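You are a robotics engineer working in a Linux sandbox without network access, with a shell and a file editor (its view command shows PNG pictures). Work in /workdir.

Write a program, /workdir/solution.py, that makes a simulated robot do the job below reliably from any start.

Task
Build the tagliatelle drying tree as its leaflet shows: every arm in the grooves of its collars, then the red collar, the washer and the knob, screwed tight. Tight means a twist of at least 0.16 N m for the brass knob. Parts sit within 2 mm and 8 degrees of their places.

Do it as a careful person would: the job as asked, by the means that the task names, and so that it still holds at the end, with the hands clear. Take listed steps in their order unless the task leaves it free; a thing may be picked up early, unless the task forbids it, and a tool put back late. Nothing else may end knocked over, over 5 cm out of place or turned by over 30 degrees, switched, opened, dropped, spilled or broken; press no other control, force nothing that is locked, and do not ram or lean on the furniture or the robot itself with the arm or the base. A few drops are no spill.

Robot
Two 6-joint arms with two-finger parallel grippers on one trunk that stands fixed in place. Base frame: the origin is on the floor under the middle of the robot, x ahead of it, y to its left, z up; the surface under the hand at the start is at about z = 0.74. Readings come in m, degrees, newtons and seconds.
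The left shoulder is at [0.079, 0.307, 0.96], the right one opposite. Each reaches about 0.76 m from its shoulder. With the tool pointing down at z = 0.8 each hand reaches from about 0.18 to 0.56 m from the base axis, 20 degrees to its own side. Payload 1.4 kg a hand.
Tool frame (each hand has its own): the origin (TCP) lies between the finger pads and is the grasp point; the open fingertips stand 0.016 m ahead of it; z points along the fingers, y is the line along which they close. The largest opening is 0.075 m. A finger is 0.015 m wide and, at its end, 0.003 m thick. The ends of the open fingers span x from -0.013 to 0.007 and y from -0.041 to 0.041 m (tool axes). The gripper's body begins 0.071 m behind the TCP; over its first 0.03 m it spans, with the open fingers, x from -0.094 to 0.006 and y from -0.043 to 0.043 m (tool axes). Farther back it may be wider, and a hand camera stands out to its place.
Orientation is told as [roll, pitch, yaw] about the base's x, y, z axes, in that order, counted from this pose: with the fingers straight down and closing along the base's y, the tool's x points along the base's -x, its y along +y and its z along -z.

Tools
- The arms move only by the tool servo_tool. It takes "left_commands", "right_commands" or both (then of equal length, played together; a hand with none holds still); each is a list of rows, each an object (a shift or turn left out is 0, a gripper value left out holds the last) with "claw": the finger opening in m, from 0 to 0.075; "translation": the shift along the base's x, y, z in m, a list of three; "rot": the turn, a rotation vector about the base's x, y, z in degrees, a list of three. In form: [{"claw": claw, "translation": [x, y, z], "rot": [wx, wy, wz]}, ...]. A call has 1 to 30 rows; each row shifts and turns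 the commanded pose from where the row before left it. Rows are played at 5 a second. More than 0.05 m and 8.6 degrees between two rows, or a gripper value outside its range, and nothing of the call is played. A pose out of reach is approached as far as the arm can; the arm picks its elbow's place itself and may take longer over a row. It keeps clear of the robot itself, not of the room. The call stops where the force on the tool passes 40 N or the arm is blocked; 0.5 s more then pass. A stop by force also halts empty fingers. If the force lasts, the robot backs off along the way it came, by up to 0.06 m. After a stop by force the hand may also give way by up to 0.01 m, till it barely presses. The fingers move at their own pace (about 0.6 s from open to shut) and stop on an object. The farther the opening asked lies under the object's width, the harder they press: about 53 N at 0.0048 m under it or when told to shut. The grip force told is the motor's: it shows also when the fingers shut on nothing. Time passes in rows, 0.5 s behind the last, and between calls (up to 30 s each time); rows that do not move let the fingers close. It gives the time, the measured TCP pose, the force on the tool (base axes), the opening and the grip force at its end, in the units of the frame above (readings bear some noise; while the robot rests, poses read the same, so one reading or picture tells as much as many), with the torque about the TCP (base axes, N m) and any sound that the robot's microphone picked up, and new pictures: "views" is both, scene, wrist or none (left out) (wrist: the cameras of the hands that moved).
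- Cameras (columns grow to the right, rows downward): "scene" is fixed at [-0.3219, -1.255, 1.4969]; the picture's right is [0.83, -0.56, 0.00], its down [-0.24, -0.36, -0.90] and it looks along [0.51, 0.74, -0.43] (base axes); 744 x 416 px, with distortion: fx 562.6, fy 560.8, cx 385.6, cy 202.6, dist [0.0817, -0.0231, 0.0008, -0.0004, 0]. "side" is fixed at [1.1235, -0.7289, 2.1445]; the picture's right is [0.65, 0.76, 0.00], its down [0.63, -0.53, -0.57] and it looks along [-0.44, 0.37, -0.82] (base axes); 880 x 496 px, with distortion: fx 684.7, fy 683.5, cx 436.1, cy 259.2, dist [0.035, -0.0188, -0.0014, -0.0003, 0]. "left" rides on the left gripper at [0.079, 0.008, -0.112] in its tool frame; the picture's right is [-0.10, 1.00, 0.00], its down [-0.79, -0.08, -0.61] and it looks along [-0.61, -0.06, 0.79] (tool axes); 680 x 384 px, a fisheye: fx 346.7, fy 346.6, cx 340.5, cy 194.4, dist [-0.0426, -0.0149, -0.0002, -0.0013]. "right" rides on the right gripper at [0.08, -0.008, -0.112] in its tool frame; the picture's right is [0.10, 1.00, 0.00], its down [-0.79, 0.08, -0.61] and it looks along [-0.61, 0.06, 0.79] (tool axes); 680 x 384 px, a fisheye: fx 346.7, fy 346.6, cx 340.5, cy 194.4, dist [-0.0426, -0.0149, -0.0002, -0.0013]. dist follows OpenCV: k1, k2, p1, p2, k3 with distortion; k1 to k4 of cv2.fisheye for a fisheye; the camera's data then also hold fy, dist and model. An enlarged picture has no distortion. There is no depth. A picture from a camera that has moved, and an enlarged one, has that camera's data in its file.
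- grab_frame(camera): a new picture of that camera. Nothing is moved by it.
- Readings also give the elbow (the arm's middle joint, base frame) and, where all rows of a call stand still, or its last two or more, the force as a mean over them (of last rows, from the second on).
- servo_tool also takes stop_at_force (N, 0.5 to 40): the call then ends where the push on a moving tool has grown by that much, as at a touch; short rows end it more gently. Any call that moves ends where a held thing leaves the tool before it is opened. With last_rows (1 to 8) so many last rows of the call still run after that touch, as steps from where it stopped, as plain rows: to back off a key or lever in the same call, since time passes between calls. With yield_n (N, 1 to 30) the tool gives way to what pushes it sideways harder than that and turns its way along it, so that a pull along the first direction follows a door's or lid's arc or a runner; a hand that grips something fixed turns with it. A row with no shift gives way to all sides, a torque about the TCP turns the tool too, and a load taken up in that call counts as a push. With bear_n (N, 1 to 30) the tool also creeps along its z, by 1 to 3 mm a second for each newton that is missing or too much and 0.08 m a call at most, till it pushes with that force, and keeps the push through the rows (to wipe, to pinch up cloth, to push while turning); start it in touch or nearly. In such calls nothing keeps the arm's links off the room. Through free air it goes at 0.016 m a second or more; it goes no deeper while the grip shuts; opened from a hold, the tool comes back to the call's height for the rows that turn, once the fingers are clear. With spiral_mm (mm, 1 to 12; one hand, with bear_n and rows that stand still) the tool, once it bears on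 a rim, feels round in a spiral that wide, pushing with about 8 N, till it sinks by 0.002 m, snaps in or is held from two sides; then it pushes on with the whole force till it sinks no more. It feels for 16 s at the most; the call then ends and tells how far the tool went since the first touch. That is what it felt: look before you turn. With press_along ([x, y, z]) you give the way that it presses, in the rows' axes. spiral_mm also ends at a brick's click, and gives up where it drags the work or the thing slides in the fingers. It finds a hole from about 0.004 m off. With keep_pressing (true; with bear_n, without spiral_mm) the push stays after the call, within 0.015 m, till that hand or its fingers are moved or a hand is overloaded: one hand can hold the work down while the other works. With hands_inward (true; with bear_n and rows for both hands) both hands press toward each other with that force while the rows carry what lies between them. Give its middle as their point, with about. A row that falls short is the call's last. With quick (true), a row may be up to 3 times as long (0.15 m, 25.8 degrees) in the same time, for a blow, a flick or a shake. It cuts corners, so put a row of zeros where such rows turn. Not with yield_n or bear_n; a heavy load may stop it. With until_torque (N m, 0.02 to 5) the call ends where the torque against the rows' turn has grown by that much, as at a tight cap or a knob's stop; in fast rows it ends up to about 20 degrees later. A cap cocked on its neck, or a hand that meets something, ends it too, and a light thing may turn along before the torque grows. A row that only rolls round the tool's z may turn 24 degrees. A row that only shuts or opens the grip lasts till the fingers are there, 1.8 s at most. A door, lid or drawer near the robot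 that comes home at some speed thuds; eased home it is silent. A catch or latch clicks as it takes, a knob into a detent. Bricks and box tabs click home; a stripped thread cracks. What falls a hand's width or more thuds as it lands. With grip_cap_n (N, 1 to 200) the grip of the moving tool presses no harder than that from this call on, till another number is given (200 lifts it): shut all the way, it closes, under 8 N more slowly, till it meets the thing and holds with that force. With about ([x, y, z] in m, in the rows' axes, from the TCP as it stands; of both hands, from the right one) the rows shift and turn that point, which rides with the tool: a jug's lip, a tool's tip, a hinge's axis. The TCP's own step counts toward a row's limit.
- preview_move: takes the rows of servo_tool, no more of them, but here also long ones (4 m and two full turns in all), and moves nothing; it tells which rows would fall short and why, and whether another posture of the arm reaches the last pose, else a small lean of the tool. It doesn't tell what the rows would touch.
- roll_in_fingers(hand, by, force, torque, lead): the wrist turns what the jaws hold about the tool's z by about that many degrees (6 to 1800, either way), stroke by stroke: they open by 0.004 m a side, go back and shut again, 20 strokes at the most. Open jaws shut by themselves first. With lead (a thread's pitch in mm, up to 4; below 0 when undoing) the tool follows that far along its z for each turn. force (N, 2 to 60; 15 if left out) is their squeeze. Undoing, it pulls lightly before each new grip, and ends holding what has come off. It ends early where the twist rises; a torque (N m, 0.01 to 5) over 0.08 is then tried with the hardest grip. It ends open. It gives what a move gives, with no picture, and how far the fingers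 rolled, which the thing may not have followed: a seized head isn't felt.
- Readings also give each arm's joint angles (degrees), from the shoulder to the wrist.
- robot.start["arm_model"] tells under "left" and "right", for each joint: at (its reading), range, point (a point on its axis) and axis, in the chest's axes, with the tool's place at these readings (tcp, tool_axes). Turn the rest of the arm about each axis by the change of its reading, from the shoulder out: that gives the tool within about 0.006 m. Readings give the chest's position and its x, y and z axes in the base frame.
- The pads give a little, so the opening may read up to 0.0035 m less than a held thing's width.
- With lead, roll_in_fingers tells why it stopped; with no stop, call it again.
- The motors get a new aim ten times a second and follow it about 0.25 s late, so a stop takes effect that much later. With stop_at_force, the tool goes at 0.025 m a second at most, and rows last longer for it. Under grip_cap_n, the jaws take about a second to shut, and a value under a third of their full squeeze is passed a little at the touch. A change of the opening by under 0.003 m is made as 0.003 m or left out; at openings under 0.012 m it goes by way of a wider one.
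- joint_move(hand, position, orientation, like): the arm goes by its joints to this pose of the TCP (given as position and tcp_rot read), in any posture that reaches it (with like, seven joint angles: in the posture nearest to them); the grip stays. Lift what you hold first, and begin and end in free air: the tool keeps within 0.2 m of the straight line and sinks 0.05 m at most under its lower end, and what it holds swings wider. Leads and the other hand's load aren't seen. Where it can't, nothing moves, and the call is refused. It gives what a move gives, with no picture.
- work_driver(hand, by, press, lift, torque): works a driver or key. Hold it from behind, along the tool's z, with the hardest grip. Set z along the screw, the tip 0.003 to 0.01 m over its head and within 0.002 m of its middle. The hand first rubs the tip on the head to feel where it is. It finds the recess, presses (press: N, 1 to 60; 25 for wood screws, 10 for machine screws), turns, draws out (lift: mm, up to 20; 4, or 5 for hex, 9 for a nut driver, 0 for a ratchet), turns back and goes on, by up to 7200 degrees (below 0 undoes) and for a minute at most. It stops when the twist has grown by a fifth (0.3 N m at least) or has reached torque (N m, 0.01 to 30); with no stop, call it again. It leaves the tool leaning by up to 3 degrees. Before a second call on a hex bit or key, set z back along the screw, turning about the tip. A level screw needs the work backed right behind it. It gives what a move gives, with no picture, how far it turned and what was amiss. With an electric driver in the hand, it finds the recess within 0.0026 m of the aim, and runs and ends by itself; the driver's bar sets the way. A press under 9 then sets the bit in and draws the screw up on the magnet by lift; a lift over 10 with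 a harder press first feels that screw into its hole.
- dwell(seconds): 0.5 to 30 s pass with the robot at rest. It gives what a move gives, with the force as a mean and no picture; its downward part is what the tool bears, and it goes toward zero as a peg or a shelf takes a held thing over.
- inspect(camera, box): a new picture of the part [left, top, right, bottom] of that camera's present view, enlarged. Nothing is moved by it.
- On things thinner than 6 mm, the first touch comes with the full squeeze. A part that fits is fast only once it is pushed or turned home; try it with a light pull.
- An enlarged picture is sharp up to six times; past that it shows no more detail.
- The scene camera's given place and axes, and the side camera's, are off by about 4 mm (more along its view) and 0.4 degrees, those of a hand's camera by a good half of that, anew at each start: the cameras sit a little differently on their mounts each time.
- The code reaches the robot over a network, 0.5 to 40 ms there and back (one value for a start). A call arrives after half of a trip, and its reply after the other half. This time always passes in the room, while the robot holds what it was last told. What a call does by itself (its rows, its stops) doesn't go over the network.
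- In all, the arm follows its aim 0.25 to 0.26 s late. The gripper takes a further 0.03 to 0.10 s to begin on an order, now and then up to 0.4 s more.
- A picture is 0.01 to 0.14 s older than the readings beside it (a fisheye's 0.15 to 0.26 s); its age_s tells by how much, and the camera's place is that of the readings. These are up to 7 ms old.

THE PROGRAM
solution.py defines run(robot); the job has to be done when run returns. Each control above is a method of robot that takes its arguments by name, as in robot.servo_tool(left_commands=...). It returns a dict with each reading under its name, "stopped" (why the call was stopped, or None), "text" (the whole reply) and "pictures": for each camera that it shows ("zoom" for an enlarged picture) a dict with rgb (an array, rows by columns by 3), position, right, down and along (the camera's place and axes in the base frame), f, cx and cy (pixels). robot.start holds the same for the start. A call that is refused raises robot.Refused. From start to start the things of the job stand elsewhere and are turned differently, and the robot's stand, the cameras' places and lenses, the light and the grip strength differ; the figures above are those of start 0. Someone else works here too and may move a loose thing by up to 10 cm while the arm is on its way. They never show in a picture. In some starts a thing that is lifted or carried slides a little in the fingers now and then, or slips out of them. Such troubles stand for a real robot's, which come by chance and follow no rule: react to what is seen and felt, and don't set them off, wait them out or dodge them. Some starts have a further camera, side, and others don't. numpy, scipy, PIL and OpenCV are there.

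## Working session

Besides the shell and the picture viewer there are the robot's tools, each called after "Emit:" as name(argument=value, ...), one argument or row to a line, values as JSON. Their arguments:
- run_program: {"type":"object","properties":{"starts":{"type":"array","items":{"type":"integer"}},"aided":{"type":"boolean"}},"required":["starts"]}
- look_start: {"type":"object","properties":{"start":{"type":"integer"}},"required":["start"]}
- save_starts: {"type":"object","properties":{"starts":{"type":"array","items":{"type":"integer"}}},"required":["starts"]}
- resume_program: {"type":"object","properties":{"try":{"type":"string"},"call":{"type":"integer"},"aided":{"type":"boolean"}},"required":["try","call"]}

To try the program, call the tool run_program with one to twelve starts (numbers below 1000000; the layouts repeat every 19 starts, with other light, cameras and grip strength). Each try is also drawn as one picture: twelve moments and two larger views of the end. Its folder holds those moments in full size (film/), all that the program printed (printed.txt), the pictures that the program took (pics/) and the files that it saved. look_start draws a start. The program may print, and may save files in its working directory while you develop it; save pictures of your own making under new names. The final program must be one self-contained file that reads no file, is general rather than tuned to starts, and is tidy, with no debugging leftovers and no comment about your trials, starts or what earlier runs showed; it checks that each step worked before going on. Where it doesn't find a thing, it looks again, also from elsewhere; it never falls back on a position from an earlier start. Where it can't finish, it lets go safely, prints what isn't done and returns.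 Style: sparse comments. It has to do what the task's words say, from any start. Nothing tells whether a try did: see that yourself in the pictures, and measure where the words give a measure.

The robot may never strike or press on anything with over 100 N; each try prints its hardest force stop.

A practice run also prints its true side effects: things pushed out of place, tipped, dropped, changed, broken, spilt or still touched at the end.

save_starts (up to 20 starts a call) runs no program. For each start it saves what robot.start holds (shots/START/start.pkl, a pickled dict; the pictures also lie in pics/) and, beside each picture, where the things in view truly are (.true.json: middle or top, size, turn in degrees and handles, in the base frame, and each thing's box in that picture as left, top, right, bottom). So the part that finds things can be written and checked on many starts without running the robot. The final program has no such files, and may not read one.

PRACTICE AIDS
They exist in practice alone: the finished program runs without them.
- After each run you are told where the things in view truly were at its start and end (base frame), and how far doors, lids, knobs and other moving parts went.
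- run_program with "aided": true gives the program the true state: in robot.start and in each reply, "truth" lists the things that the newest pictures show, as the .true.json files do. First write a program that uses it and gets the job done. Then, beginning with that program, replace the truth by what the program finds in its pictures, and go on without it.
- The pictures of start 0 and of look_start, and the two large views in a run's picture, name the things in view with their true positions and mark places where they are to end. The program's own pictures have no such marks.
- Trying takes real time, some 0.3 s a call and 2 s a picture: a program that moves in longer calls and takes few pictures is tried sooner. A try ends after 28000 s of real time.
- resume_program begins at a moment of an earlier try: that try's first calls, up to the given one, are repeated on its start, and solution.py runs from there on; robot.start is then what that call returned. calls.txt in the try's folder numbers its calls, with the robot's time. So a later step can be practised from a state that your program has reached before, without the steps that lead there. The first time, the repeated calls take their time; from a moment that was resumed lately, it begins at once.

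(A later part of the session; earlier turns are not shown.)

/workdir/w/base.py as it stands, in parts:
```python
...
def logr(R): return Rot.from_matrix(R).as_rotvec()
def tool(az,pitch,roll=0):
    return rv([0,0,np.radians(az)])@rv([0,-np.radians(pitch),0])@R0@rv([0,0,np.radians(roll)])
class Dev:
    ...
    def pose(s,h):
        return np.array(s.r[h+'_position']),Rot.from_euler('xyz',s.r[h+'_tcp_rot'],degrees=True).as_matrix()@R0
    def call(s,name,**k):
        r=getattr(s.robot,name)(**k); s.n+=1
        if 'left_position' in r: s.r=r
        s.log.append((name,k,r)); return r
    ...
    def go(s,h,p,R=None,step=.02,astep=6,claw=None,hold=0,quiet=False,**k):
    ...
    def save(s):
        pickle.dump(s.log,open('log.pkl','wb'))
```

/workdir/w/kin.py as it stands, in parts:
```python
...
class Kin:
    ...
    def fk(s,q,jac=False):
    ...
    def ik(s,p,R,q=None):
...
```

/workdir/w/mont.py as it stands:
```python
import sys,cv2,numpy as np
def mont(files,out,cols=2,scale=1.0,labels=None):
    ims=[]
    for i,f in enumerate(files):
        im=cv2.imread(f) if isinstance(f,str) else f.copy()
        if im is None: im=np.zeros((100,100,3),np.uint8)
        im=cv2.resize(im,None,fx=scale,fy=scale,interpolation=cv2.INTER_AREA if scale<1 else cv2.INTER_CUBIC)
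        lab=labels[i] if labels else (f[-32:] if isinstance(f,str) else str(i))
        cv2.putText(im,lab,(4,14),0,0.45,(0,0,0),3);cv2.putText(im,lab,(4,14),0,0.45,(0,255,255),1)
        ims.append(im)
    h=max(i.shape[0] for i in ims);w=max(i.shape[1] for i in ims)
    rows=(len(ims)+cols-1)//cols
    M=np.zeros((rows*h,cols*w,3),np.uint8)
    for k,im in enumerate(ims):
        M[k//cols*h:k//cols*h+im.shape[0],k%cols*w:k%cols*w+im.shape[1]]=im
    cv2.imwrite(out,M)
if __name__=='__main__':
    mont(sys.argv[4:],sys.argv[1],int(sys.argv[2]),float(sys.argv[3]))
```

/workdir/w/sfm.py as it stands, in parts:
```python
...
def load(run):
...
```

View /workdir/w/m1.png

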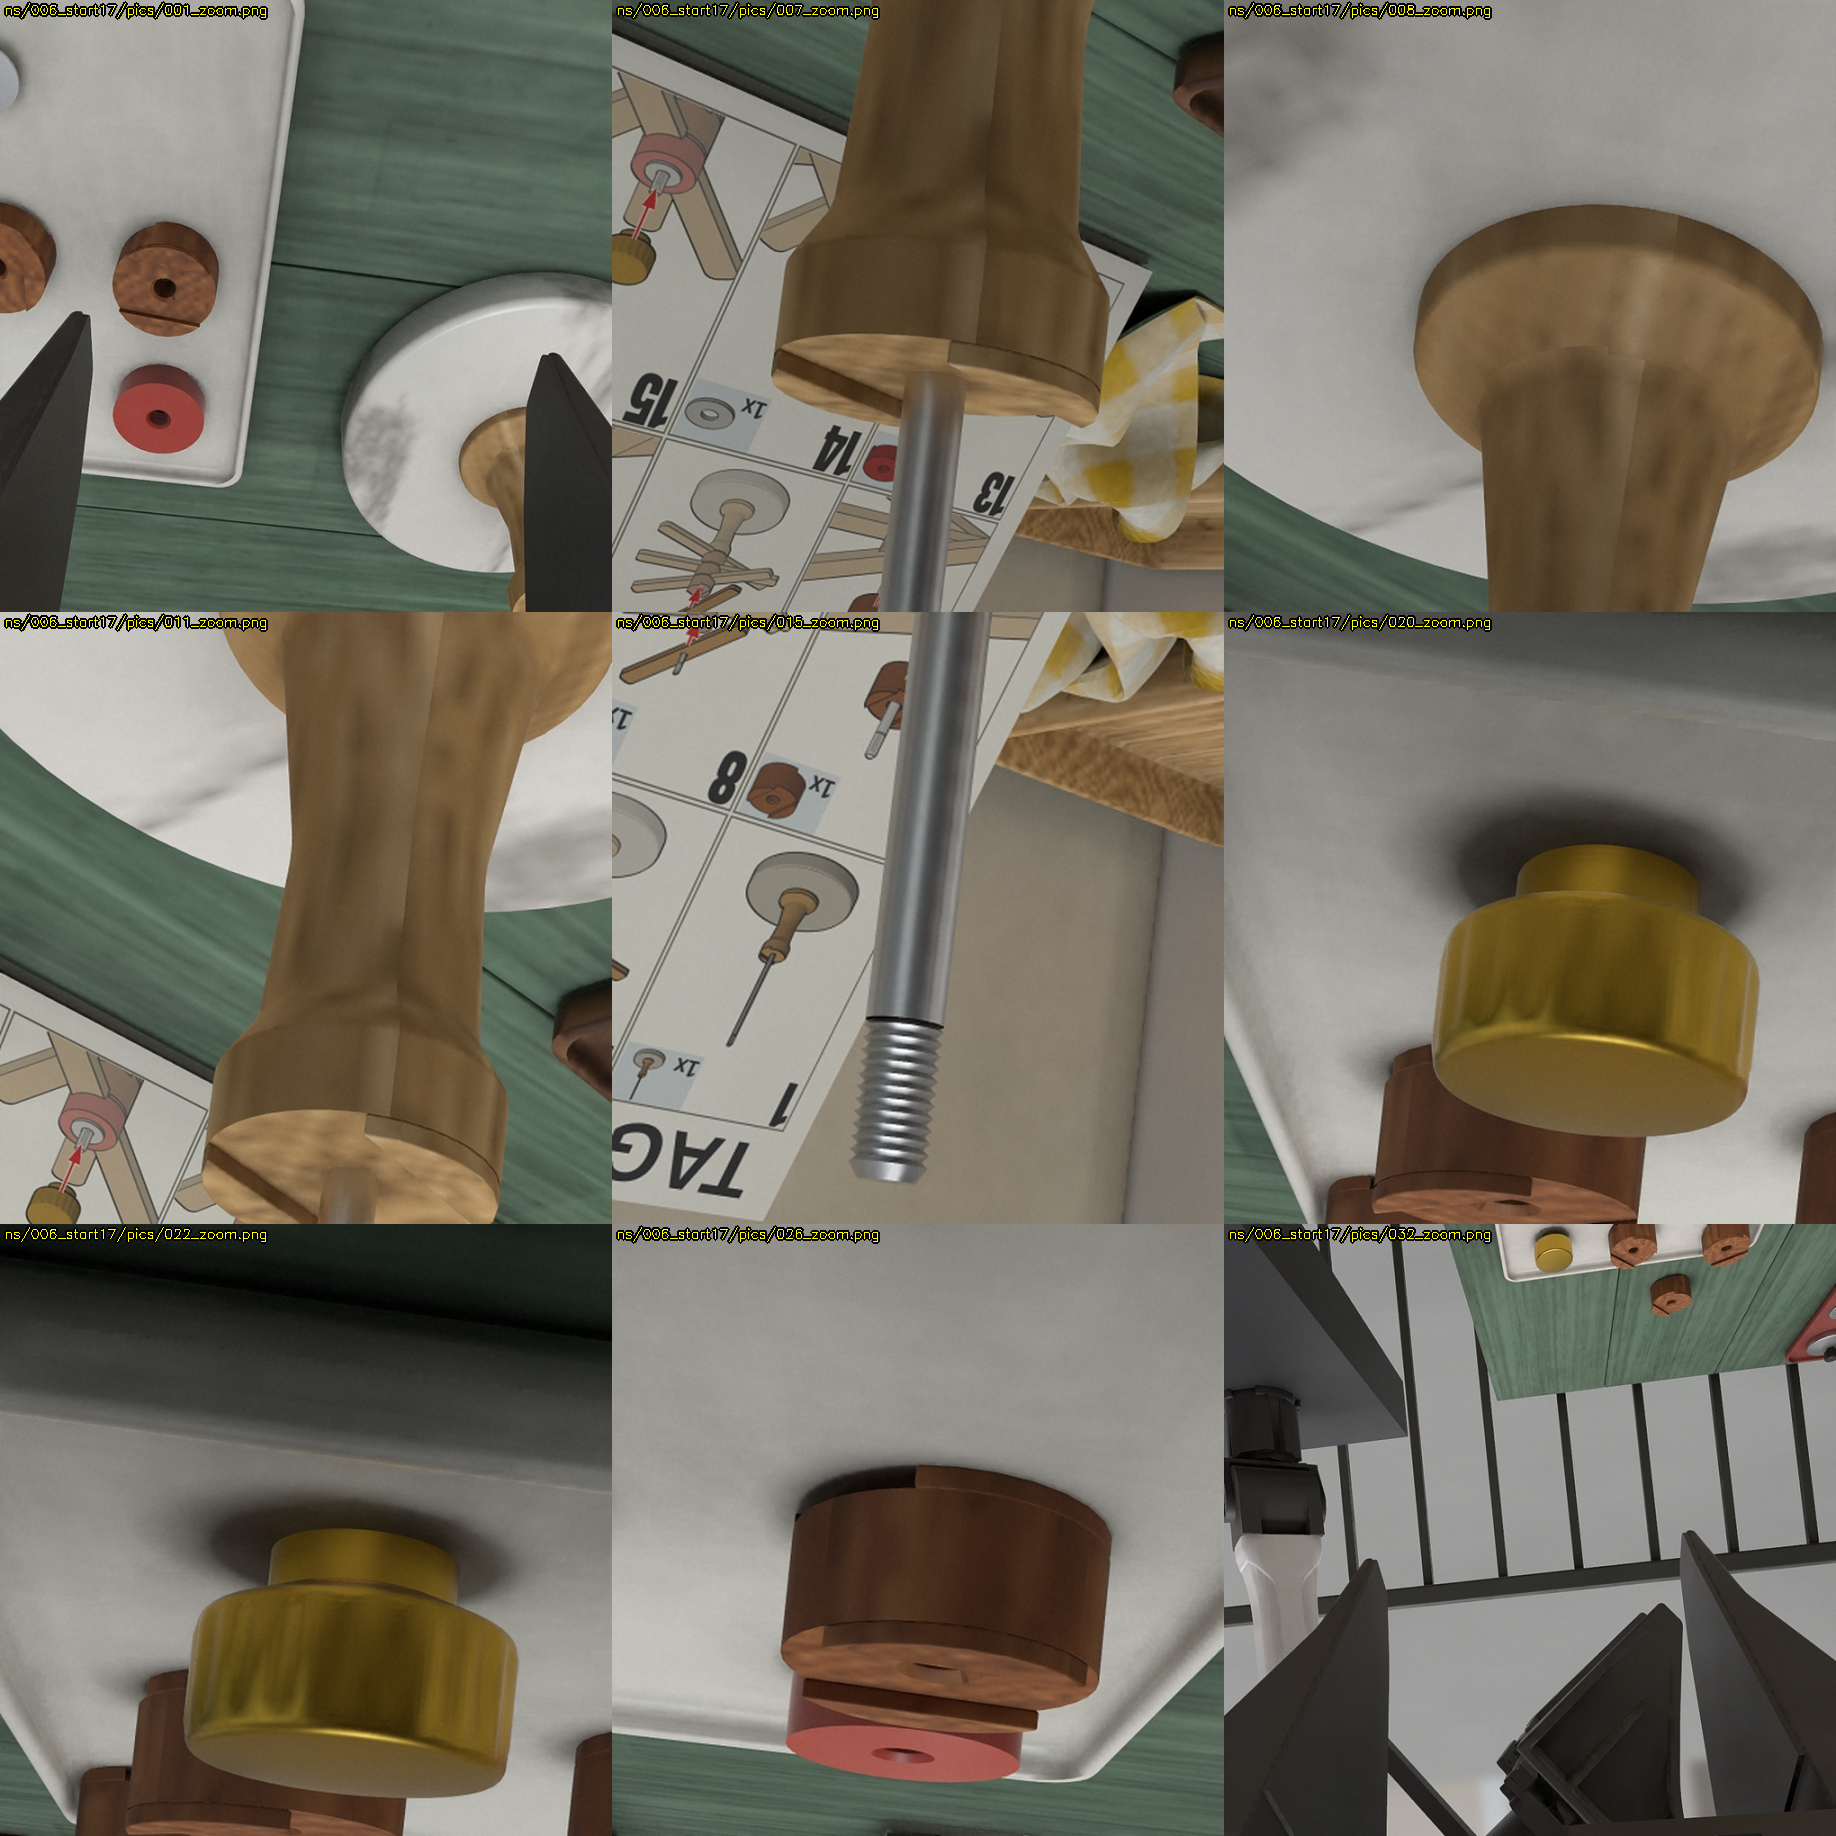

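```bash
cd /workdir; cat > w/e5.py <<'E'
def run(robot):
    D=Dev(robot)
    H=('left','right')
    K={h:Kin(robot.start['arm_model'][h],np.array(robot.start['chest position'])) for h in H}
    out=[]
    try:
      for P in ([.45,.2,1.0,-20,45],[.5,.3,.82,0,35]):
        q0={}
        for h,s in zip(H,(1,-1)):
            p=np.array([P[0],s*P[1],P[2]]);R=tool(s*P[3],P[4]); D.go(h,p,R,quiet=True); q0[h]=K[h].ik(p,R)[0]
        sg=np.array([1,1,1,-1,1,1])
        seq=[(0,0),(0,0),(0,0)]+[(a,0) for a in np.r_[np.arange(.25,2.1,.25),[2,2],np.arange(1.75,-2.1,-.25),[-2,-2],1,1,1,1.1,1.2,1.3,1.4,1.5,1.5,-1,-1,-1,-1.1,-1.2,-1.3,-1.3,.5,.5,-1.2,-1.2,.8,.8,.8]]
        for a,_ in seq:
            k={}
            for h in H:
                p,R=K[h].fk(q0[h]+np.radians(a)*sg); p0,Rc=D.cmd[h]
                k[h+'_commands']=[{'translation':(p-p0).tolist(),'rot':np.degrees(logr(R@Rc.T)).tolist()}]; D.cmd[h]=(p,R)
                if np.linalg.norm(p-p0)>.049 or np.linalg.norm(k[h+'_commands'][0]['rot'])>8.5: print('big')
            try: r=D.call('servo_tool',**k)
            except robot.Refused:
                for h in H: k[h+'_commands']=[{x:[y/2 for y in v] for x,v in k[h+'_commands'][0].items()}]*2
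                r=D.call('servo_tool',**k)
            out.append([a,r['time_s']]+[x for h in H for x in np.degrees(K[h].ik(*D.pose(h),q0[h])[0]-q0[h])*sg])
    finally: np.save('out.npy',out); D.save()
E
cat w/base.py <(sed -n '/^class Kin/,/^if __name__/p' w/kin.py | head -n -1) w/e5.py > solution.py; python3 -c "import matplotlib; print(matplotlib.__version__)"; pip list 2>/dev/null | head -40
```

```text
Traceback (most recent call last):
  File "<string>", line 1, in <module>
    import matplotlib; print(matplotlib.__version__)
    ^^^^^^^^^^^^^^^^^
ModuleNotFoundError: No module named 'matplotlib'
```

Emit:
run_program(
  starts=[5,6],
)

```text
start 5: the program ran to its end; ended at 92 s after 112 calls; force stops 0; side effects: none; picture: runs/007_start5/film.png
truly, at the start (base frame, m): marble tree foot middle [0.586, 0.01, 0.876], turned -64.0 degrees; drying arm middle [0.533, 0.423, 0.761], turned 1.0 degrees; drying arm middle [0.534, 0.375, 0.761], turned 1.0 degrees; drying arm middle [0.535, 0.327, 0.761], turned 1.0 degrees; drying arm middle [0.535, 0.279, 0.761], turned 1.0 degrees; drying arm middle [0.536, 0.231, 0.761], turned 1.0 degrees; drying arm middle [0.537, 0.183, 0.761], turned 1.0 degrees; grooved collar middle [0.687, -0.223, 0.751], turned -176.0 degrees; grooved collar middle [0.682, -0.315, 0.751], turned -136.0 degrees; grooved collar middle [0.515, -0.167, 0.756], turned -110.0 degrees; grooved collar middle [0.515, -0.235, 0.756], turned -15.0 degrees; grooved collar middle [0.432, -0.185, 0.756], turned -176.0 degrees; red top collar middle [0.587, -0.167, 0.752], turned -70.0 degrees; wide washer middle [0.443, -0.235, 0.755], turned -90.0 degrees; brass knob middle [0.423, -0.279, 0.756], turned 170.0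 degrees; collar tray middle [0.515, -0.235, 0.748], turned -90.0 degrees
truly, at the end (base frame, m): marble tree foot middle [0.586, 0.01, 0.876], turned -64.0 degrees; drying arm middle [0.533, 0.423, 0.761], turned 1.0 degrees; drying arm middle [0.534, 0.375, 0.761], turned 1.0 degrees; drying arm middle [0.535, 0.327, 0.761], turned 1.0 degrees; drying arm middle [0.535, 0.279, 0.761], turned 1.0 degrees; drying arm middle [0.536, 0.231, 0.761], turned 1.0 degrees; drying arm middle [0.537, 0.183, 0.761], turned 1.0 degrees; grooved collar middle [0.687, -0.223, 0.751], turned -176.0 degrees; grooved collar middle [0.682, -0.315, 0.751], turned -136.0 degrees; grooved collar middle [0.515, -0.167, 0.756], turned -110.0 degrees; grooved collar middle [0.515, -0.235, 0.756], turned -15.0 degrees; grooved collar middle [0.432, -0.185, 0.756], turned -176.0 degrees; red top collar middle [0.587, -0.167, 0.752], turned -70.0 degrees; wide washer middle [0.443, -0.235, 0.755], turned -90.0 degrees; brass knob middle [0.423, -0.279, 0.756], turned 170.0 degrees; collar tray middle [0.515, -0.235, 0.748], turned -90.0 degrees

start 6: the program ran to its end; ended at 93 s after 112 calls; force stops 0; side effects: none; picture: runs/007_start6/film.png
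truly, at the start (base frame, m): marble tree foot middle [0.607, 0.057, 0.876], turned -101.0 degrees; drying arm middle [0.546, 0.461, 0.761], turned 3.0 degrees; drying arm middle [0.549, 0.413, 0.761], turned 3.0 degrees; drying arm middle [0.551, 0.366, 0.761], turned 3.0 degrees; drying arm middle [0.554, 0.318, 0.761], turned 3.0 degrees; drying arm middle [0.556, 0.27, 0.761], turned 3.0 degrees; drying arm middle [0.559, 0.222, 0.761], turned 3.0 degrees; grooved collar middle [0.683, -0.176, 0.751], turned 85.0 degrees; grooved collar middle [0.71, -0.264, 0.751], turned 12.0 degrees; grooved collar middle [0.452, -0.132, 0.756], turned 113.0 degrees; grooved collar middle [0.51, -0.202, 0.756], turned -14.0 degrees; grooved collar middle [0.511, -0.27, 0.756], turned -59.0 degrees; red top collar middle [0.581, -0.172, 0.752], turned 137.0 degrees; wide washer middle [0.438, -0.203, 0.755], turned -89.0 degrees; brass knob middle [0.439, -0.265, 0.756], turned -89.0 degrees; drying arm tray middle [0.552, 0.342, 0.748], turned -87.0 degrees
truly, at the end (base frame, m): marble tree foot middle [0.607, 0.057, 0.876], turned -101.0 degrees; drying arm middle [0.546, 0.461, 0.761], turned 3.0 degrees; drying arm middle [0.549, 0.413, 0.761], turned 3.0 degrees; drying arm middle [0.551, 0.366, 0.761], turned 3.0 degrees; drying arm middle [0.554, 0.318, 0.761], turned 3.0 degrees; drying arm middle [0.556, 0.27, 0.761], turned 3.0 degrees; drying arm middle [0.559, 0.222, 0.761], turned 3.0 degrees; grooved collar middle [0.683, -0.176, 0.751], turned 85.0 degrees; grooved collar middle [0.71, -0.264, 0.751], turned 12.0 degrees; grooved collar middle [0.452, -0.132, 0.756], turned 113.0 degrees; grooved collar middle [0.51, -0.202, 0.756], turned -14.0 degrees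; grooved collar middle [0.511, -0.27, 0.756], turned -59.0 degrees; red top collar middle [0.581, -0.172, 0.752], turned 137.0 degrees; wide washer middle [0.438, -0.203, 0.755], turned -89.0 degrees; brass knob middle [0.439, -0.265, 0.756], turned -89.0 degrees; drying arm tray middle [0.552, 0.342, 0.748], turned -87.0 degrees
```

```bash
cd /workdir; python3 -c "
import numpy as np
np.set_printoptions(precision=2,suppress=True,linewidth=200,formatter={'float':lambda x:'%5.2f'%x})
o=np.load('runs/007_start5/out.npy')
for r in o[:54]: print('%5.2f'%r[0],r[2:8],r[8:])
for s in (5,6):
  o=np.load(f'runs/007_start{s}/out.npy')
  for b in (0,54):
    up=o[b+10,0]-o[b+10,2:];dn=o[b+28,0]-o[b+28,2:]
    print(s,b,'w',(up-dn)/2,'\n     b',(up+dn)/2)
"
```

```text
 0.00 [-0.04 -0.71 -0.52 -0.76 -0.30 -0.41] [-0.40 -0.83 -0.69 -0.68 -0.72 -0.55]
 0.00 [-0.04 -0.71 -0.50 -0.73 -0.30 -0.41] [-0.39 -0.83 -0.67 -0.66 -0.71 -0.54]
 0.00 [-0.04 -0.71 -0.48 -0.71 -0.30 -0.41] [-0.38 -0.85 -0.61 -0.61 -0.71 -0.54]
 0.25 [ 0.11 -0.69 -0.11 -0.11 -0.18 -0.35] [-0.24 -0.74 -0.30 -0.38 -0.58 -0.25]
 0.50 [ 0.18 -0.42 -0.08 -0.09  0.02 -0.40] [ 0.08 -0.35 -0.20 -0.16 -0.19 -0.12]
 0.75 [ 0.38 -0.14 -0.07 -0.00  0.10 -0.07] [ 0.22 -0.24  0.12  0.17 -0.17  0.18]
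 1.00 [ 0.92  0.43 -0.03  0.25  0.76  0.43] [ 0.84  0.08  0.50  0.62  0.49  0.59]
 1.25 [ 0.96  0.53  0.50  0.71  0.88  0.73] [ 0.85  0.39  0.68  0.82  0.64  0.80]
 1.50 [ 1.42  0.89  0.52  0.80  1.18  0.89] [ 1.10  0.67  1.00  1.23  0.76  1.10]
 1.75 [ 1.44  0.89  1.11  1.10  1.25  1.03] [ 1.49  0.98  0.95  1.22  1.18  1.29]
 2.00 [ 1.93  1.19  1.22  1.33  1.74  1.30] [ 1.68  1.35  1.21  1.46  1.32  1.69]
 2.00 [ 1.91  1.26  1.12  1.20  1.73  1.28] [ 1.86  1.34  1.25  1.51  1.60  1.68]
 2.00 [ 1.93  1.26  1.14  1.22  1.75  1.29] [ 1.86  1.41  1.14  1.38  1.61  1.67]
 1.75 [ 1.90  1.25  1.15  1.22  1.72  1.27] [ 1.84  1.41  1.17  1.40  1.60  1.66]
 1.50 [ 1.75  1.31  1.07  1.19  1.59  1.23] [ 1.63  1.43  1.10  1.34  1.49  1.65]
 1.25 [ 1.67  1.33  1.09  1.24  1.67  1.32] [ 1.49  1.33  1.19  1.42  1.39  1.55]
 1.00 [ 1.35  1.18  1.22  1.30  1.38  1.24] [ 1.44  1.32  1.17  1.40  1.42  1.59]
 0.75 [ 1.10  1.27  1.09  1.05  1.16  1.19] [ 1.35  1.37  1.01  1.28  1.38  1.24]
 0.50 [ 0.99  1.22  1.11  0.91  1.03  1.24] [ 0.97  1.34  1.00  1.14  1.30  1.03]
 0.25 [ 0.51  1.25  0.94  0.84  0.57  0.98] [ 0.56  1.32  0.95  0.93  0.86  0.87]
 0.00 [ 0.52  1.19  0.82  0.77  0.66  0.77] [ 0.49  1.16  0.95  0.76  0.80  0.60]
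-0.25 [ 0.18  1.06  0.69  0.56  0.31  0.53] [ 0.11  1.10  0.89  0.72  0.44  0.33]
-0.50 [ 0.12  0.50  0.41  0.24  0.36  0.45] [ 0.02  0.76  0.84  0.61  0.25  0.29]
-0.75 [-0.10  0.43  0.12 -0.03  0.24  0.24] [-0.32  0.72  0.30  0.32 -0.01  0.07]
-1.00 [-0.41  0.15  0.11 -0.15 -0.10  0.02] [-0.40  0.37 -0.08 -0.11 -0.00 -0.18]
-1.25 [-0.78 -0.16 -0.35 -0.46 -0.56 -0.54] [-0.74  0.08 -0.20 -0.46 -0.38 -0.34]
-1.50 [-1.11 -0.31 -0.47 -0.76 -0.96 -0.85] [-0.89 -0.34 -0.19 -0.48 -0.48 -0.76]
-1.75 [-1.30 -0.92 -0.43 -0.75 -1.06 -0.92] [-1.43 -0.55 -0.87 -1.02 -1.06 -0.97]
-2.00 [-1.60 -0.83 -1.16 -1.20 -1.26 -1.18] [-1.51 -0.77 -0.86 -1.14 -1.17 -1.15]
-2.00 [-1.62 -0.87 -1.24 -1.33 -1.35 -1.27] [-1.55 -0.78 -0.90 -1.19 -1.24 -1.32]
-2.00 [-1.59 -0.85 -1.35 -1.42 -1.33 -1.24] [-1.55 -0.76 -0.97 -1.24 -1.24 -1.32]
 1.00 [ 0.83  0.06  0.53 -0.00  0.15  0.04] [ 0.95  0.04  0.06  0.01 -0.00  0.38]
 1.00 [ 0.89  0.28  0.69  0.22  0.69  0.57] [ 1.00  0.27  0.17  0.17  0.33  0.69]
 1.00 [ 0.89  0.28  0.69  0.22  0.69  0.57] [ 1.00  0.28  0.19  0.19  0.33  0.69]
 1.10 [ 0.87  0.39  0.57  0.32  0.74  0.64] [ 1.00  0.27  0.34  0.63  0.31  0.71]
 1.20 [ 0.96  0.37  0.60  0.64  0.87  0.72] [ 1.11  0.32  0.65  0.75  0.98  1.05]
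 1.30 [ 1.03  0.46  0.65  0.89  0.92  0.78] [ 1.27  0.43  0.61  0.73  1.11  1.16]
 1.40 [ 1.21  0.87  0.67  0.93  1.10  0.81] [ 1.43  0.44  0.90  1.03  1.21  1.27]
 1.50 [ 1.40  0.93  0.58  0.81  1.24  0.94] [ 1.42  0.49  1.38  1.36  1.12  1.25]
 1.50 [ 1.41  0.92  0.64  0.86  1.25  0.95] [ 1.43  0.52  1.37  1.38  1.13  1.26]
-1.00 [-0.67  0.34 -0.59 -0.28 -0.35 -0.05] [-0.50  0.26 -0.28 -0.11  0.17 -0.15]
-1.00 [-0.64  0.23 -0.56 -0.47 -0.43 -0.25] [-0.46  0.15 -0.35 -0.21 -0.09 -0.19]
-1.00 [-0.64  0.25 -0.60 -0.49 -0.43 -0.26] [-0.47  0.17 -0.39 -0.23 -0.09 -0.19]
-1.10 [-0.64  0.22 -0.64 -0.56 -0.43 -0.25] [-0.50  0.10 -0.30 -0.11 -0.19 -0.28]
-1.20 [-0.72  0.24 -0.72 -0.74 -0.65 -0.39] [-0.72  0.12 -0.29 -0.30 -0.25 -0.38]
-1.30 [-0.92  0.07 -0.67 -0.69 -0.83 -0.45] [-0.77  0.11 -0.41 -0.74 -0.43 -0.52]
-1.30 [-0.92  0.06 -0.69 -0.71 -0.83 -0.45] [-0.77  0.11 -0.43 -0.76 -0.43 -0.52]
 0.50 [ 0.42  0.08 -0.27 -0.29  0.01 -0.21] [ 0.07  0.12  0.12 -0.18 -0.15 -0.13]
 0.50 [ 0.54  0.12 -0.31 -0.35  0.51  0.08] [ 0.09  0.14  0.28  0.00 -0.14 -0.12]
-1.20 [-0.52  0.02 -0.25 -0.43 -0.04 -0.18] [-0.72  0.08  0.06 -0.40 -0.29 -0.49]
-1.20 [-0.66 -0.11 -0.26 -0.41 -0.36 -0.47] [-0.91 -0.64  0.10 -0.40 -0.66 -0.63]
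 0.80 [ 0.53 -0.04  0.34  0.20 -0.04 -0.06] [ 0.32 -0.15  0.30 -0.06 -0.16  0.21]
 0.80 [ 0.62 -0.00  0.59  0.52  0.33  0.22] [ 0.38  0.01  0.26 -0.02  0.07  0.53]
 0.80 [ 0.62 -0.00  0.61  0.54  0.33  0.22] [ 0.43  0.02  0.26  0.10  0.20  0.57]
5 0 w [ 0.24  0.99  0.81  0.73  0.50  0.76  0.41  0.94  0.96  0.70  0.76  0.58] 
     b [-0.17 -0.18 -0.03 -0.06 -0.24 -0.06 -0.09 -0.29 -0.17 -0.16 -0.08 -0.27]
5 54 w [ 0.29  1.24  0.79  0.59  0.42  0.59  0.44  1.42  0.75  0.67  0.85  0.47] 
     b [-0.30 -0.12 -0.27 -0.21 -0.16 -0.26 -0.21 -0.33 -0.49 -0.50 -0.12 -0.35]
6 0 w [ 0.40  0.91  0.99  0.79  0.79  0.58  0.50  0.91  0.88  0.64  0.74  0.84] 
     b [ 0.01  0.08 -0.28  0.21  0.09  0.16 -0.05 -0.17 -0.08 -0.10 -0.11 -0.07]
6 54 w [ 0.24  1.31  0.67  0.59  0.57  0.51  0.53  1.40  0.60  0.45  0.70  0.63] 
     b [-0.04 -0.10 -0.50 -0.28 -0.08  0.00 -0.10 -0.44 -0.27 -0.35  0.05 -0.17]
```

```bash
cd /workdir; mkdir -p src; cat > src/00_head.py <<'E'
"""Builds the tagliatelle drying tree.

Each arm is calibrated against the tree's foot with its own camera. Parts are
located by fitting their shapes to picture edges, on the table, in the fingers
and on the rod. Lengths are in metres, angles in radians.
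"""
import cv2
import numpy as np
from scipy.spatial.transform import Rotation

MM = 1e-3
DEG = np.pi / 180
UP = np.array([0.0, 0.0, 1.0])
TABLE = 0.74


class Trouble(Exception):
    """The job cannot go on."""


# ---------------------------------------------------------------- poses

def turn(vector):
    return Rotation.from_rotvec(vector).as_matrix()


def turn_of(matrix):
    return Rotation.from_matrix(matrix).as_rotvec()


def pose(place=(0, 0, 0), axes=None):
    T = np.eye(4)
    T[:3, 3] = place
    if axes is not None:
        T[:3, :3] = axes
    return T


def upright(place, yaw=0.0):
    return pose(place, turn(UP * yaw))


def inverse(T):
    return pose(-T[:3, 3] @ T[:3, :3], T[:3, :3].T)


def apply(T, points):
    return np.asarray(points) @ T[:3, :3].T + T[:3, 3]


def nudged(T, step):
    """T shifted by step[:3] and turned by step[3:] about its own origin."""
    return pose(T[:3, 3] + step[:3], turn(step[3:]) @ T[:3, :3])


def shifted(T, shift):
    return pose(T[:3, 3] + shift, T[:3, :3])


def gap(A, B):
    """The step that takes B to A."""
    return np.r_[A[:3, 3] - B[:3, 3], turn_of(A[:3, :3] @ B[:3, :3].T)]


def tool_axes(heading, lean):
    """Fingers leaning from straight down toward the heading, closing level."""
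    return turn(UP * heading) @ turn([0, -lean, 0]) @ np.diag([-1.0, 1.0, -1.0])


def flat(angle):
    return np.array([np.cos(angle), np.sin(angle), 0.0])


def bearing(vector):
    return np.arctan2(vector[1], vector[0])


def wrap(angle, period=np.pi):
    return (angle + period / 2) % period - period / 2


def yaw_of(T):
    return bearing(T[:3, 0])


def tilt_of(T):
    return np.arccos(np.clip(T[2, 2], -1, 1))


def length(v):
    return np.linalg.norm(v, axis=-1)


def unit(v):
    return v / (length(v)[..., None] + 1e-12)


E
cat > src/10_shape.py <<'E'
# ---------------------------------------------------------------- shapes

def circle(radius, start=0.0, end=2 * np.pi, count=48):
    a = np.linspace(start, end, count, endpoint=end - start < 6)
    return radius * np.c_[np.cos(a), np.sin(a)]


class Shape:
    """Convex pieces, and the edges of theirs that can show in a picture."""

    def __init__(self):
        self.pieces = []
        self.edges = np.zeros((0, 4, 3))
        self.sharp = np.zeros(0, bool)
        self.corners = np.zeros((0, 3))

    def loft(self, rings, seen=True):
        a = np.asarray(rings, float)
        b = np.roll(a, -1, 1)
        side = unit(np.cross(b[:-1] - a[1:], b[1:] - a[:-1]))
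        caps = [unit(np.cross(a[k], b[k]).sum(0)) * s for k, s in ((0, -1), (-1, 1))]
        normals = np.vstack([side.reshape(-1, 3)] + caps)
        self.pieces.append((normals, (normals @ a.reshape(-1, 3).T).max(1)))
        self.corners = np.vstack([self.corners, a.reshape(-1, 3)])
        if seen:
            faces = np.concatenate([[caps[0] + 0 * a[0]], side, [caps[1] + 0 * a[0]]])
            self.add_edges(a, b, faces[:-1], faces[1:])
            self.add_edges(a[:-1], a[1:], np.roll(side, 1, 1), side)
        return self

    def add_edges(self, a, b, n1, n2, sharp=None):
        new = np.stack(np.broadcast_arrays(a, b, n1, n2), -2).reshape(-1, 4, 3)
        crease = (new[:, 2] * new[:, 3]).sum(1) < 0.45
        self.edges = np.vstack([self.edges, new])
        self.sharp = np.r_[self.sharp, crease | bool(sharp)]

    def prism(self, outline, low, high):
        return self.loft([np.c_[outline, np.full(len(outline), z)] for z in (low, high)])

    def turned(self, profile, count=48):
        return self.loft([np.c_[circle(r * MM, count=count), np.full(count, z * MM)] for r, z in profile])

    def hole(self, radius, z, facing):
        ring = np.c_[circle(radius, count=24), np.full(24, z)]
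        self.add_edges(ring, np.roll(ring, -1, 0), UP * facing, UP * facing, sharp=True)
        return self

    def shoulders(self, low, high, yaw):
        half = np.arccos(GROOVE_WIDTH / 2 / COLLAR_RADIUS)
        for a in (yaw + np.pi / 2, yaw - np.pi / 2):
            self.prism(circle(COLLAR_RADIUS, a - half, a + half, 15), low, high)
        return self

    def hides(self, points, eye, grow):
        hidden = np.zeros(len(points), bool)
        for normals, offsets in self.pieces:
            along = (eye - points) @ normals.T
            t = (offsets + grow - points @ normals.T) / np.where(along == 0, 1e-12, along)
            enter = np.where(along < 0, t, 0).max(1)
            leave = np.where(along >= 0, t, 1).min(1)
            hidden |= np.maximum(enter, 0) < np.minimum(leave, 1)
        return hidden

    def outline(self, eye, count):
        """Visible edge points: places, directions, and outward normals (zero on creases)."""
        a, b, n1, n2 = self.edges.transpose(1, 0, 2)
        front1, front2 = ((eye - a) * n1).sum(1) > 0, ((eye - a) * n2).sum(1) > 0
        rim = front1 != front2
        seen = length(np.cross(unit(a - eye), unit(b - eye))) * (rim | front1 & self.sharp)
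        total = np.cumsum(seen)
        at = (np.arange(count) + 0.5) / count * total[-1]
        k = np.searchsorted(total, at)
        points = b[k] + (a[k] - b[k]) * ((total[k] - at) / (seen[k] + 1e-12))[:, None]
        keep = ~self.hides(points, eye, -0.1 * MM)
        return points[keep], unit(b - a)[k][keep], ((n1 + n2) * rim[:, None])[k][keep]


E
cat > w/geo0.py <<'E'
import sys; sys.path.insert(0,'/workdir/w')
from sfm import load,pickle
exec(open('/workdir/src/00_head.py').read());exec(open('/workdir/src/10_shape.py').read())
np.set_printoptions(precision=4,suppress=True,linewidth=200)
run='runs/005_start17'
st,K,V=load(run);C,R=pickle.load(open(run+'/poses2.pkl','rb'))
def ortho(z,x0,y0,ext,s,views=None,pw=6):
    N=int(2*ext/s);acc=np.zeros((N,N,3));ws=np.zeros((N,N))
    for v,c,r in zip(V,C,R):
        A=np.array([[0,-s,x0+ext-c[0]],[-s,0,y0+ext-c[1]],[0,0,z-c[2]]]);Hh=np.array([[v['f'],0,v['c'][0]],[0,v['f'],v['c'][1]],[0,0,1]])@r.T@A
        o=cv2.warpPerspective(v['img'],Hh,(N,N),flags=cv2.INTER_LINEAR|cv2.WARP_INVERSE_MAP);m0=np.ones((680,680),np.float32);m0[480:]=0
        mk=cv2.warpPerspective(m0,Hh,(N,N),flags=cv2.INTER_LINEAR|cv2.WARP_INVERSE_MAP);yy,xx=np.mgrid[:N,:N]
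        dd=(x0+ext-s*yy-c[0])**2+(y0+ext-s*xx-c[1])**2+(z-c[2])**2;w=mk*(Hh[2,0]*xx+Hh[2,1]*yy+Hh[2,2]>.02)*((c[2]-z)**2/dd)**pw
        acc+=o*w[:,:,None];ws+=w
    return (acc/(ws[:,:,None]+1e-12))[:,:,::-1].astype(np.uint8)
cv2.imwrite('w/m1.png',np.hstack([ortho(.765,.44,.30,.17,.0005),ortho(.762,.48,0,.17,.0005),ortho(.767,.43,-.28,.17,.0005)]))
E
python3 w/geo0.py
```

```text
(no output)
```

View /workdir/w/m1.png

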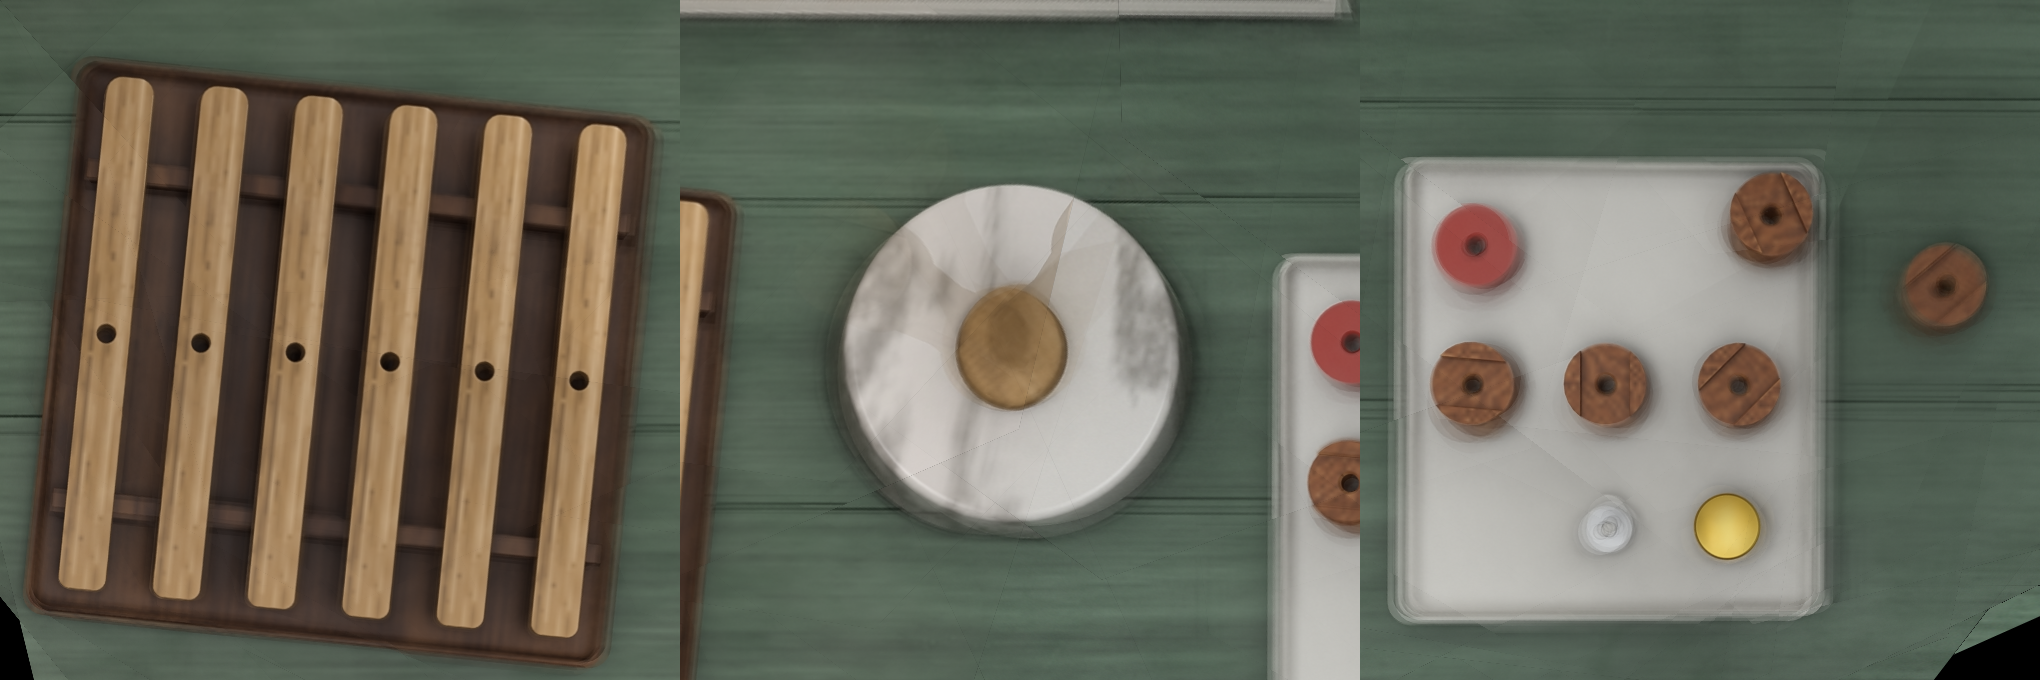

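```bash
cd /workdir; cat > src/20_view.py <<'E'
# ---------------------------------------------------------------- seeing

class View:
    """An enlarged hand-camera picture with the camera's pose."""

    def __init__(self, rgb, focal, centre, camera):
        self.rgb, self.focal, self.centre, self.camera = rgb, focal, np.asarray(centre), camera
        self.size = np.array(rgb.shape[1::-1])
        r, g, b = np.log(cv2.GaussianBlur(rgb.astype(np.float32), (0, 0), 0.7) + 12).transpose(2, 0, 1)
        self.tones = np.dstack([(r + g + b) / 3, 2 * (r - g), 1.5 * (g - b)])
        self.blockers = []

    @property
    def eye(self):
        return self.camera[:3, 3]

    def pixels(self, points):
        p = (points - self.eye) @ self.camera[:3, :3]
        return p[..., :2] / np.maximum(p[..., 2:], 1e-3) * self.focal + self.centre

    def inside(self, pixels, margin=3):
        return ((pixels > margin) & (pixels < self.size - margin)).all(-1)

    def sample(self, image, pixels):
        at = pixels.astype(np.float32)
        return cv2.remap(image, at[..., 0], at[..., 1], cv2.INTER_LINEAR, borderMode=cv2.BORDER_REPLICATE)

    def clear(self, points, others=(), grow=0.7 * MM):
        free = self.inside(self.pixels(points))
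        for shape, T in [*self.blockers, *others]:
            back = inverse(T)
            free[free] = ~shape.hides(apply(back, points[free]), apply(back, self.eye), grow)
        return free

    def contour(self, shape, T, others=(), count=400):
        """Edge pixels of a shape at T, their normals, and their normal motion per pose step."""
        points, tangents, outward = shape.outline(apply(inverse(T), self.eye), count)
        points = apply(T, points)
        keep = self.clear(points, others)
        points, tangents, outward = points[keep], tangents[keep] @ T[:3, :3].T, outward[keep] @ T[:3, :3].T
        at = self.pixels(points)
        normal = unit(self.pixels(points + 1e-5 * tangents) - at)[:, ::-1] * [-1, 1]
        slope = np.stack([((self.pixels(points + 1e-6 * e) - at) * normal).sum(1) for e in np.eye(3)], 1) / 1e-6
        sign = np.where((slope * outward).sum(1) < 0, -1, 1)[:, None]
        slope = slope * sign
        return at, normal * sign, np.c_[slope, np.cross(points - T[:3, 3], slope)]

    def edge_strength(self, at, normal, reach):
        steps = np.arange(-reach - 1, reach + 2)[None, :, None] * normal[:, None]
        side = normal[:, None, ::-1] * [-1, 1]
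        strip = np.mean([self.sample(self.tones, at[:, None] + steps + k * side) for k in (-3, -1.5, 0, 1.5, 3)], 0)
        return length(strip[:, 2:] - strip[:, :-2]) * self.inside(at[:, None] + steps[:, 1:-1], 1)


class Fit:
    """A pose with its information matrix; support is the share of the contour found in the picture."""

    def __init__(self, T, info=None, support=0.0, count=0):
        self.T, self.info, self.support, self.count = T, info, support, count


def spread(shift, tilt, yaw, height=None):
    """Pose covariance from deviations in mm and degrees."""
    return np.diag(np.square([shift * MM, shift * MM, (shift if height is None else height) * MM,
                              tilt * DEG, tilt * DEG, yaw * DEG]))


def edge_peaks(strength, keep=4):
    left, mid, right = strength[:, :-2], strength[:, 1:-1], strength[:, 2:]
    peak = np.where((mid > left) & (mid >= right), mid, 0)
    fine = np.clip(0.5 * (right - left) / np.maximum(2 * mid - left - right, 1e-6), -0.5, 0.5)
    k = np.argsort(-peak, 1)[:, :keep]
    peak = np.take_along_axis(peak, k, 1)
    weight = peak ** 2 / (peak ** 2 + 0.07 ** 2) * np.sqrt(peak / (peak[:, :1] + 1e-6))
    return k + np.take_along_axis(fine, k, 1) - (mid.shape[1] - 1) / 2, weight


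def search(view, shape, T, cov, others):
    """The pose within the spread cov whose contour lies best on edges."""
    at, normal, J = view.contour(shape, T, others, 250)
    if len(at) < 15:
        return T
    root = np.linalg.cholesky(cov)
    J = J @ root
    wide = np.percentile(length(J), 80)
    reach = int(np.clip(3 * wide, 6, 110))
    strength = view.edge_strength(at, normal, reach)
    strength = (strength ** 2 / (strength ** 2 + 0.15 ** 2)).astype(np.float32)
    rng = np.random.default_rng(0)
    tries = rng.normal(size=(4000, 6)) * 1.2
    stiff = J.T @ J / len(J)
    for blur in np.geomspace(np.clip(wide / 6, 1.5, 8), 1.2, 5):
        field = cv2.dilate(strength, np.ones((1, 2 * int(blur) + 1), np.uint8))
        field = cv2.GaussianBlur(field, (int(blur) * 4 + 1, 1), blur * 0.7)
        k = np.clip(np.rint(tries @ J.T).astype(int) + reach, 0, 2 * reach)
        score = field[np.arange(len(J)), k].mean(1) - 0.004 * (tries ** 2).sum(1)
        best = tries[np.argsort(-score)[:40]]
        jitter = np.linalg.cholesky(np.linalg.inv(stiff / (0.6 * blur) ** 2 + 6 * np.eye(6)))
        tries = np.vstack([best, np.repeat(best, 30, 0) + rng.normal(size=(1200, 6)) @ jitter.T])
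    return nudged(T, root @ best[0])


def fit(view, shape, guess, cov, others=(), start=None):
    """Locates a shape near a guessed pose."""
    T = search(view, shape, guess, cov, others) if start is None else start
    prior = np.linalg.inv(cov)
    for reach, widths in ((10, (4, 3, 2)), (6, (2, 1.5, 1.2)), (5, (1.2, 1, 1))):
        at, normal, J = view.contour(shape, T, others)
        if len(at) < 20:
            return Fit(guess, np.zeros((6, 6)))
        offsets, weights = edge_peaks(view.edge_strength(at, normal, reach))
        step, away = np.zeros(6), gap(T, guess)
        for width in np.repeat(widths, 2):
            miss = offsets - (J @ step)[:, None]
            like = weights * np.exp(-0.5 * (miss / width) ** 2)
            share = like / (like.sum(1, keepdims=True) + 0.25) * 0.3 / width ** 2
            info = (J * share.sum(1)[:, None]).T @ J
            step += np.linalg.solve(info + prior, J.T @ (share * miss).sum(1) - prior @ (away + step))
        T = nudged(T, step)
    return Fit(T, info, (weights * np.exp(-0.5 * (miss / 1.5) ** 2)).max(1).mean(), len(at))


def fit_any_yaw(view, shape, guess, cov, others=(), period=np.pi):
    """Like fit, for a grooved part whose turn about its axis is unknown."""
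    T = fit(view, shape, guess, cov, others).T
    turns = [T @ upright([0, 0, 0], a) for a in np.arange(0, period, 2.5 * DEG)]
    scores = []
    for S in turns:
        at, normal, _ = view.contour(shape, S, others, 500)
        strength = view.edge_strength(at, normal, 3).max(1) if len(at) else np.zeros(1)
        scores.append((strength ** 2 / (strength ** 2 + 0.1 ** 2)).mean())
    scores = np.array(scores)
    peaks = np.flatnonzero((scores >= np.roll(scores, 1)) & (scores >= np.roll(scores, -1)))
    fits = [fit(view, shape, pose(guess[:3, 3], guess[:3, :3] @ T[:3, :3].T @ turns[k][:3, :3]), cov, others, turns[k])
            for k in peaks[np.argsort(-scores[peaks])[:3]]]
    return max(fits, key=lambda f: f.support)


E
cat > w/lib.py <<'E'
import sys,glob,pickle,time; sys.path.insert(0,'/workdir/w')
from mont import mont
def use(*names):
    g=sys._getframe(1).f_globals
    for f in sorted(glob.glob('/workdir/src/*.py')):
        if not names or f.split('/')[-1][:2] in names: exec(compile(open(f).read(),f,'exec'),g)
import numpy as np, cv2
np.set_printoptions(precision=4,suppress=True,linewidth=200)
def draw(view,items,crop=None,size=500,img=None,others=()):
    im=(view.rgb[:,:,::-1] if img is None else img).copy(); pts=[]
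    for shape,T in items:
        pts.append(view.contour(shape,T,others,600)[0])
    allp=np.vstack(pts); o=np.zeros(2); s=size/im.shape[0]
    if crop and len(allp):
        c=(allp.max(0)+allp.min(0))/2;h=(allp.max(0)-allp.min(0)).max()/2*1.15+5;o=c-h;s=size/2/h
    im=cv2.warpAffine(im,np.array([[s,0,-o[0]*s],[0,s,-o[1]*s]]),(size,size),flags=cv2.INTER_CUBIC)
    for p,col in zip(pts,[(255,255,0),(0,255,255),(255,0,255),(0,255,0)]*9):
        for x in (p-o)*s: cv2.circle(im,(int(x[0]*16),int(x[1]*16)),10,col,-1,cv2.LINE_AA,4)
    return im
E
cat > w/geo1.py <<'E'
from lib import *
from sfm import load
use('00','10','20')
COLLAR_RADIUS=21*MM;GROOVE_WIDTH=25*MM
run='runs/005_start17'
st,K,V=load(run);C,R=pickle.load(open(run+'/poses2.pkl','rb'))
C=(C-[.42,0,.74])*1.0098+[.426,0,.74]
views=[View(v['img'],v['f'],v['c'],pose(c,r)) for v,c,r in zip(V,C,R)]
def foot(p):
    s=Shape().turned([(85,0),(85,p[0]-p[1]),(85-.3*p[1],p[0]-.3*p[1]),(85-p[1],p[0])],96)
    s.turned([(p[2],p[0]),(p[2],p[3]),(p[4],p[5])]).turned([(p[4],p[5]),(p[6],p[7])]).turned([(p[6],p[7]),(p[8],p[9])]).turned([(p[8],p[9]),(21,p[10]),(21,p[11])])
    s.turned([(4,p[11]),(4,256)],24)
    return s
p=np.array([22,3,28,28,18,35,14,75,16,100,107,120.])
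F=foot(p);T=upright([.48,.004,.74])
ims=[];L=[]
for i,v in enumerate(views):
    if v.inside(v.pixels(np.array([[.48,.004,.76],[.48,.004,.88]])),30).all():
        f=fit(v,F,T,spread(2,.1,1,.3)); print(i,f.T[:3,3],f.support);ims.append(draw(v,[(F,f.T)],True,600));L.append(i)
mont(ims[:6],'w/m1.png',3,labels=[str(l) for l in L])
E
python3 w/geo1.py
```

```text
2 [0.48 0.01 0.74] 0.6841292067534221
4 [0.48 0.01 0.74] 0.65229304682057
16 [0.48 0.01 0.74] 0.6709817772718968
23 [0.48 0.01 0.74] 0.6866620110476896
24 [0.48 0.01 0.74] 0.6423842470871526
26 [0.48 0.01 0.74] 0.5606221473195216
35 [0.48 0.   0.74] 0.7203429976217968
39 [0.48 0.   0.74] 0.6247494196472513
42 [ 0.48 -0.    0.74] 0.485919807947732
44 [0.48 0.   0.74] 0.7502359335823078
46 [0.48 0.   0.74] 0.6760743347217039
48 [0.48 0.   0.74] 0.6420527691654693
54 [0.48 0.   0.74] 0.6994735146743641
58 [0.48 0.   0.74] 0.6988862721601359
```

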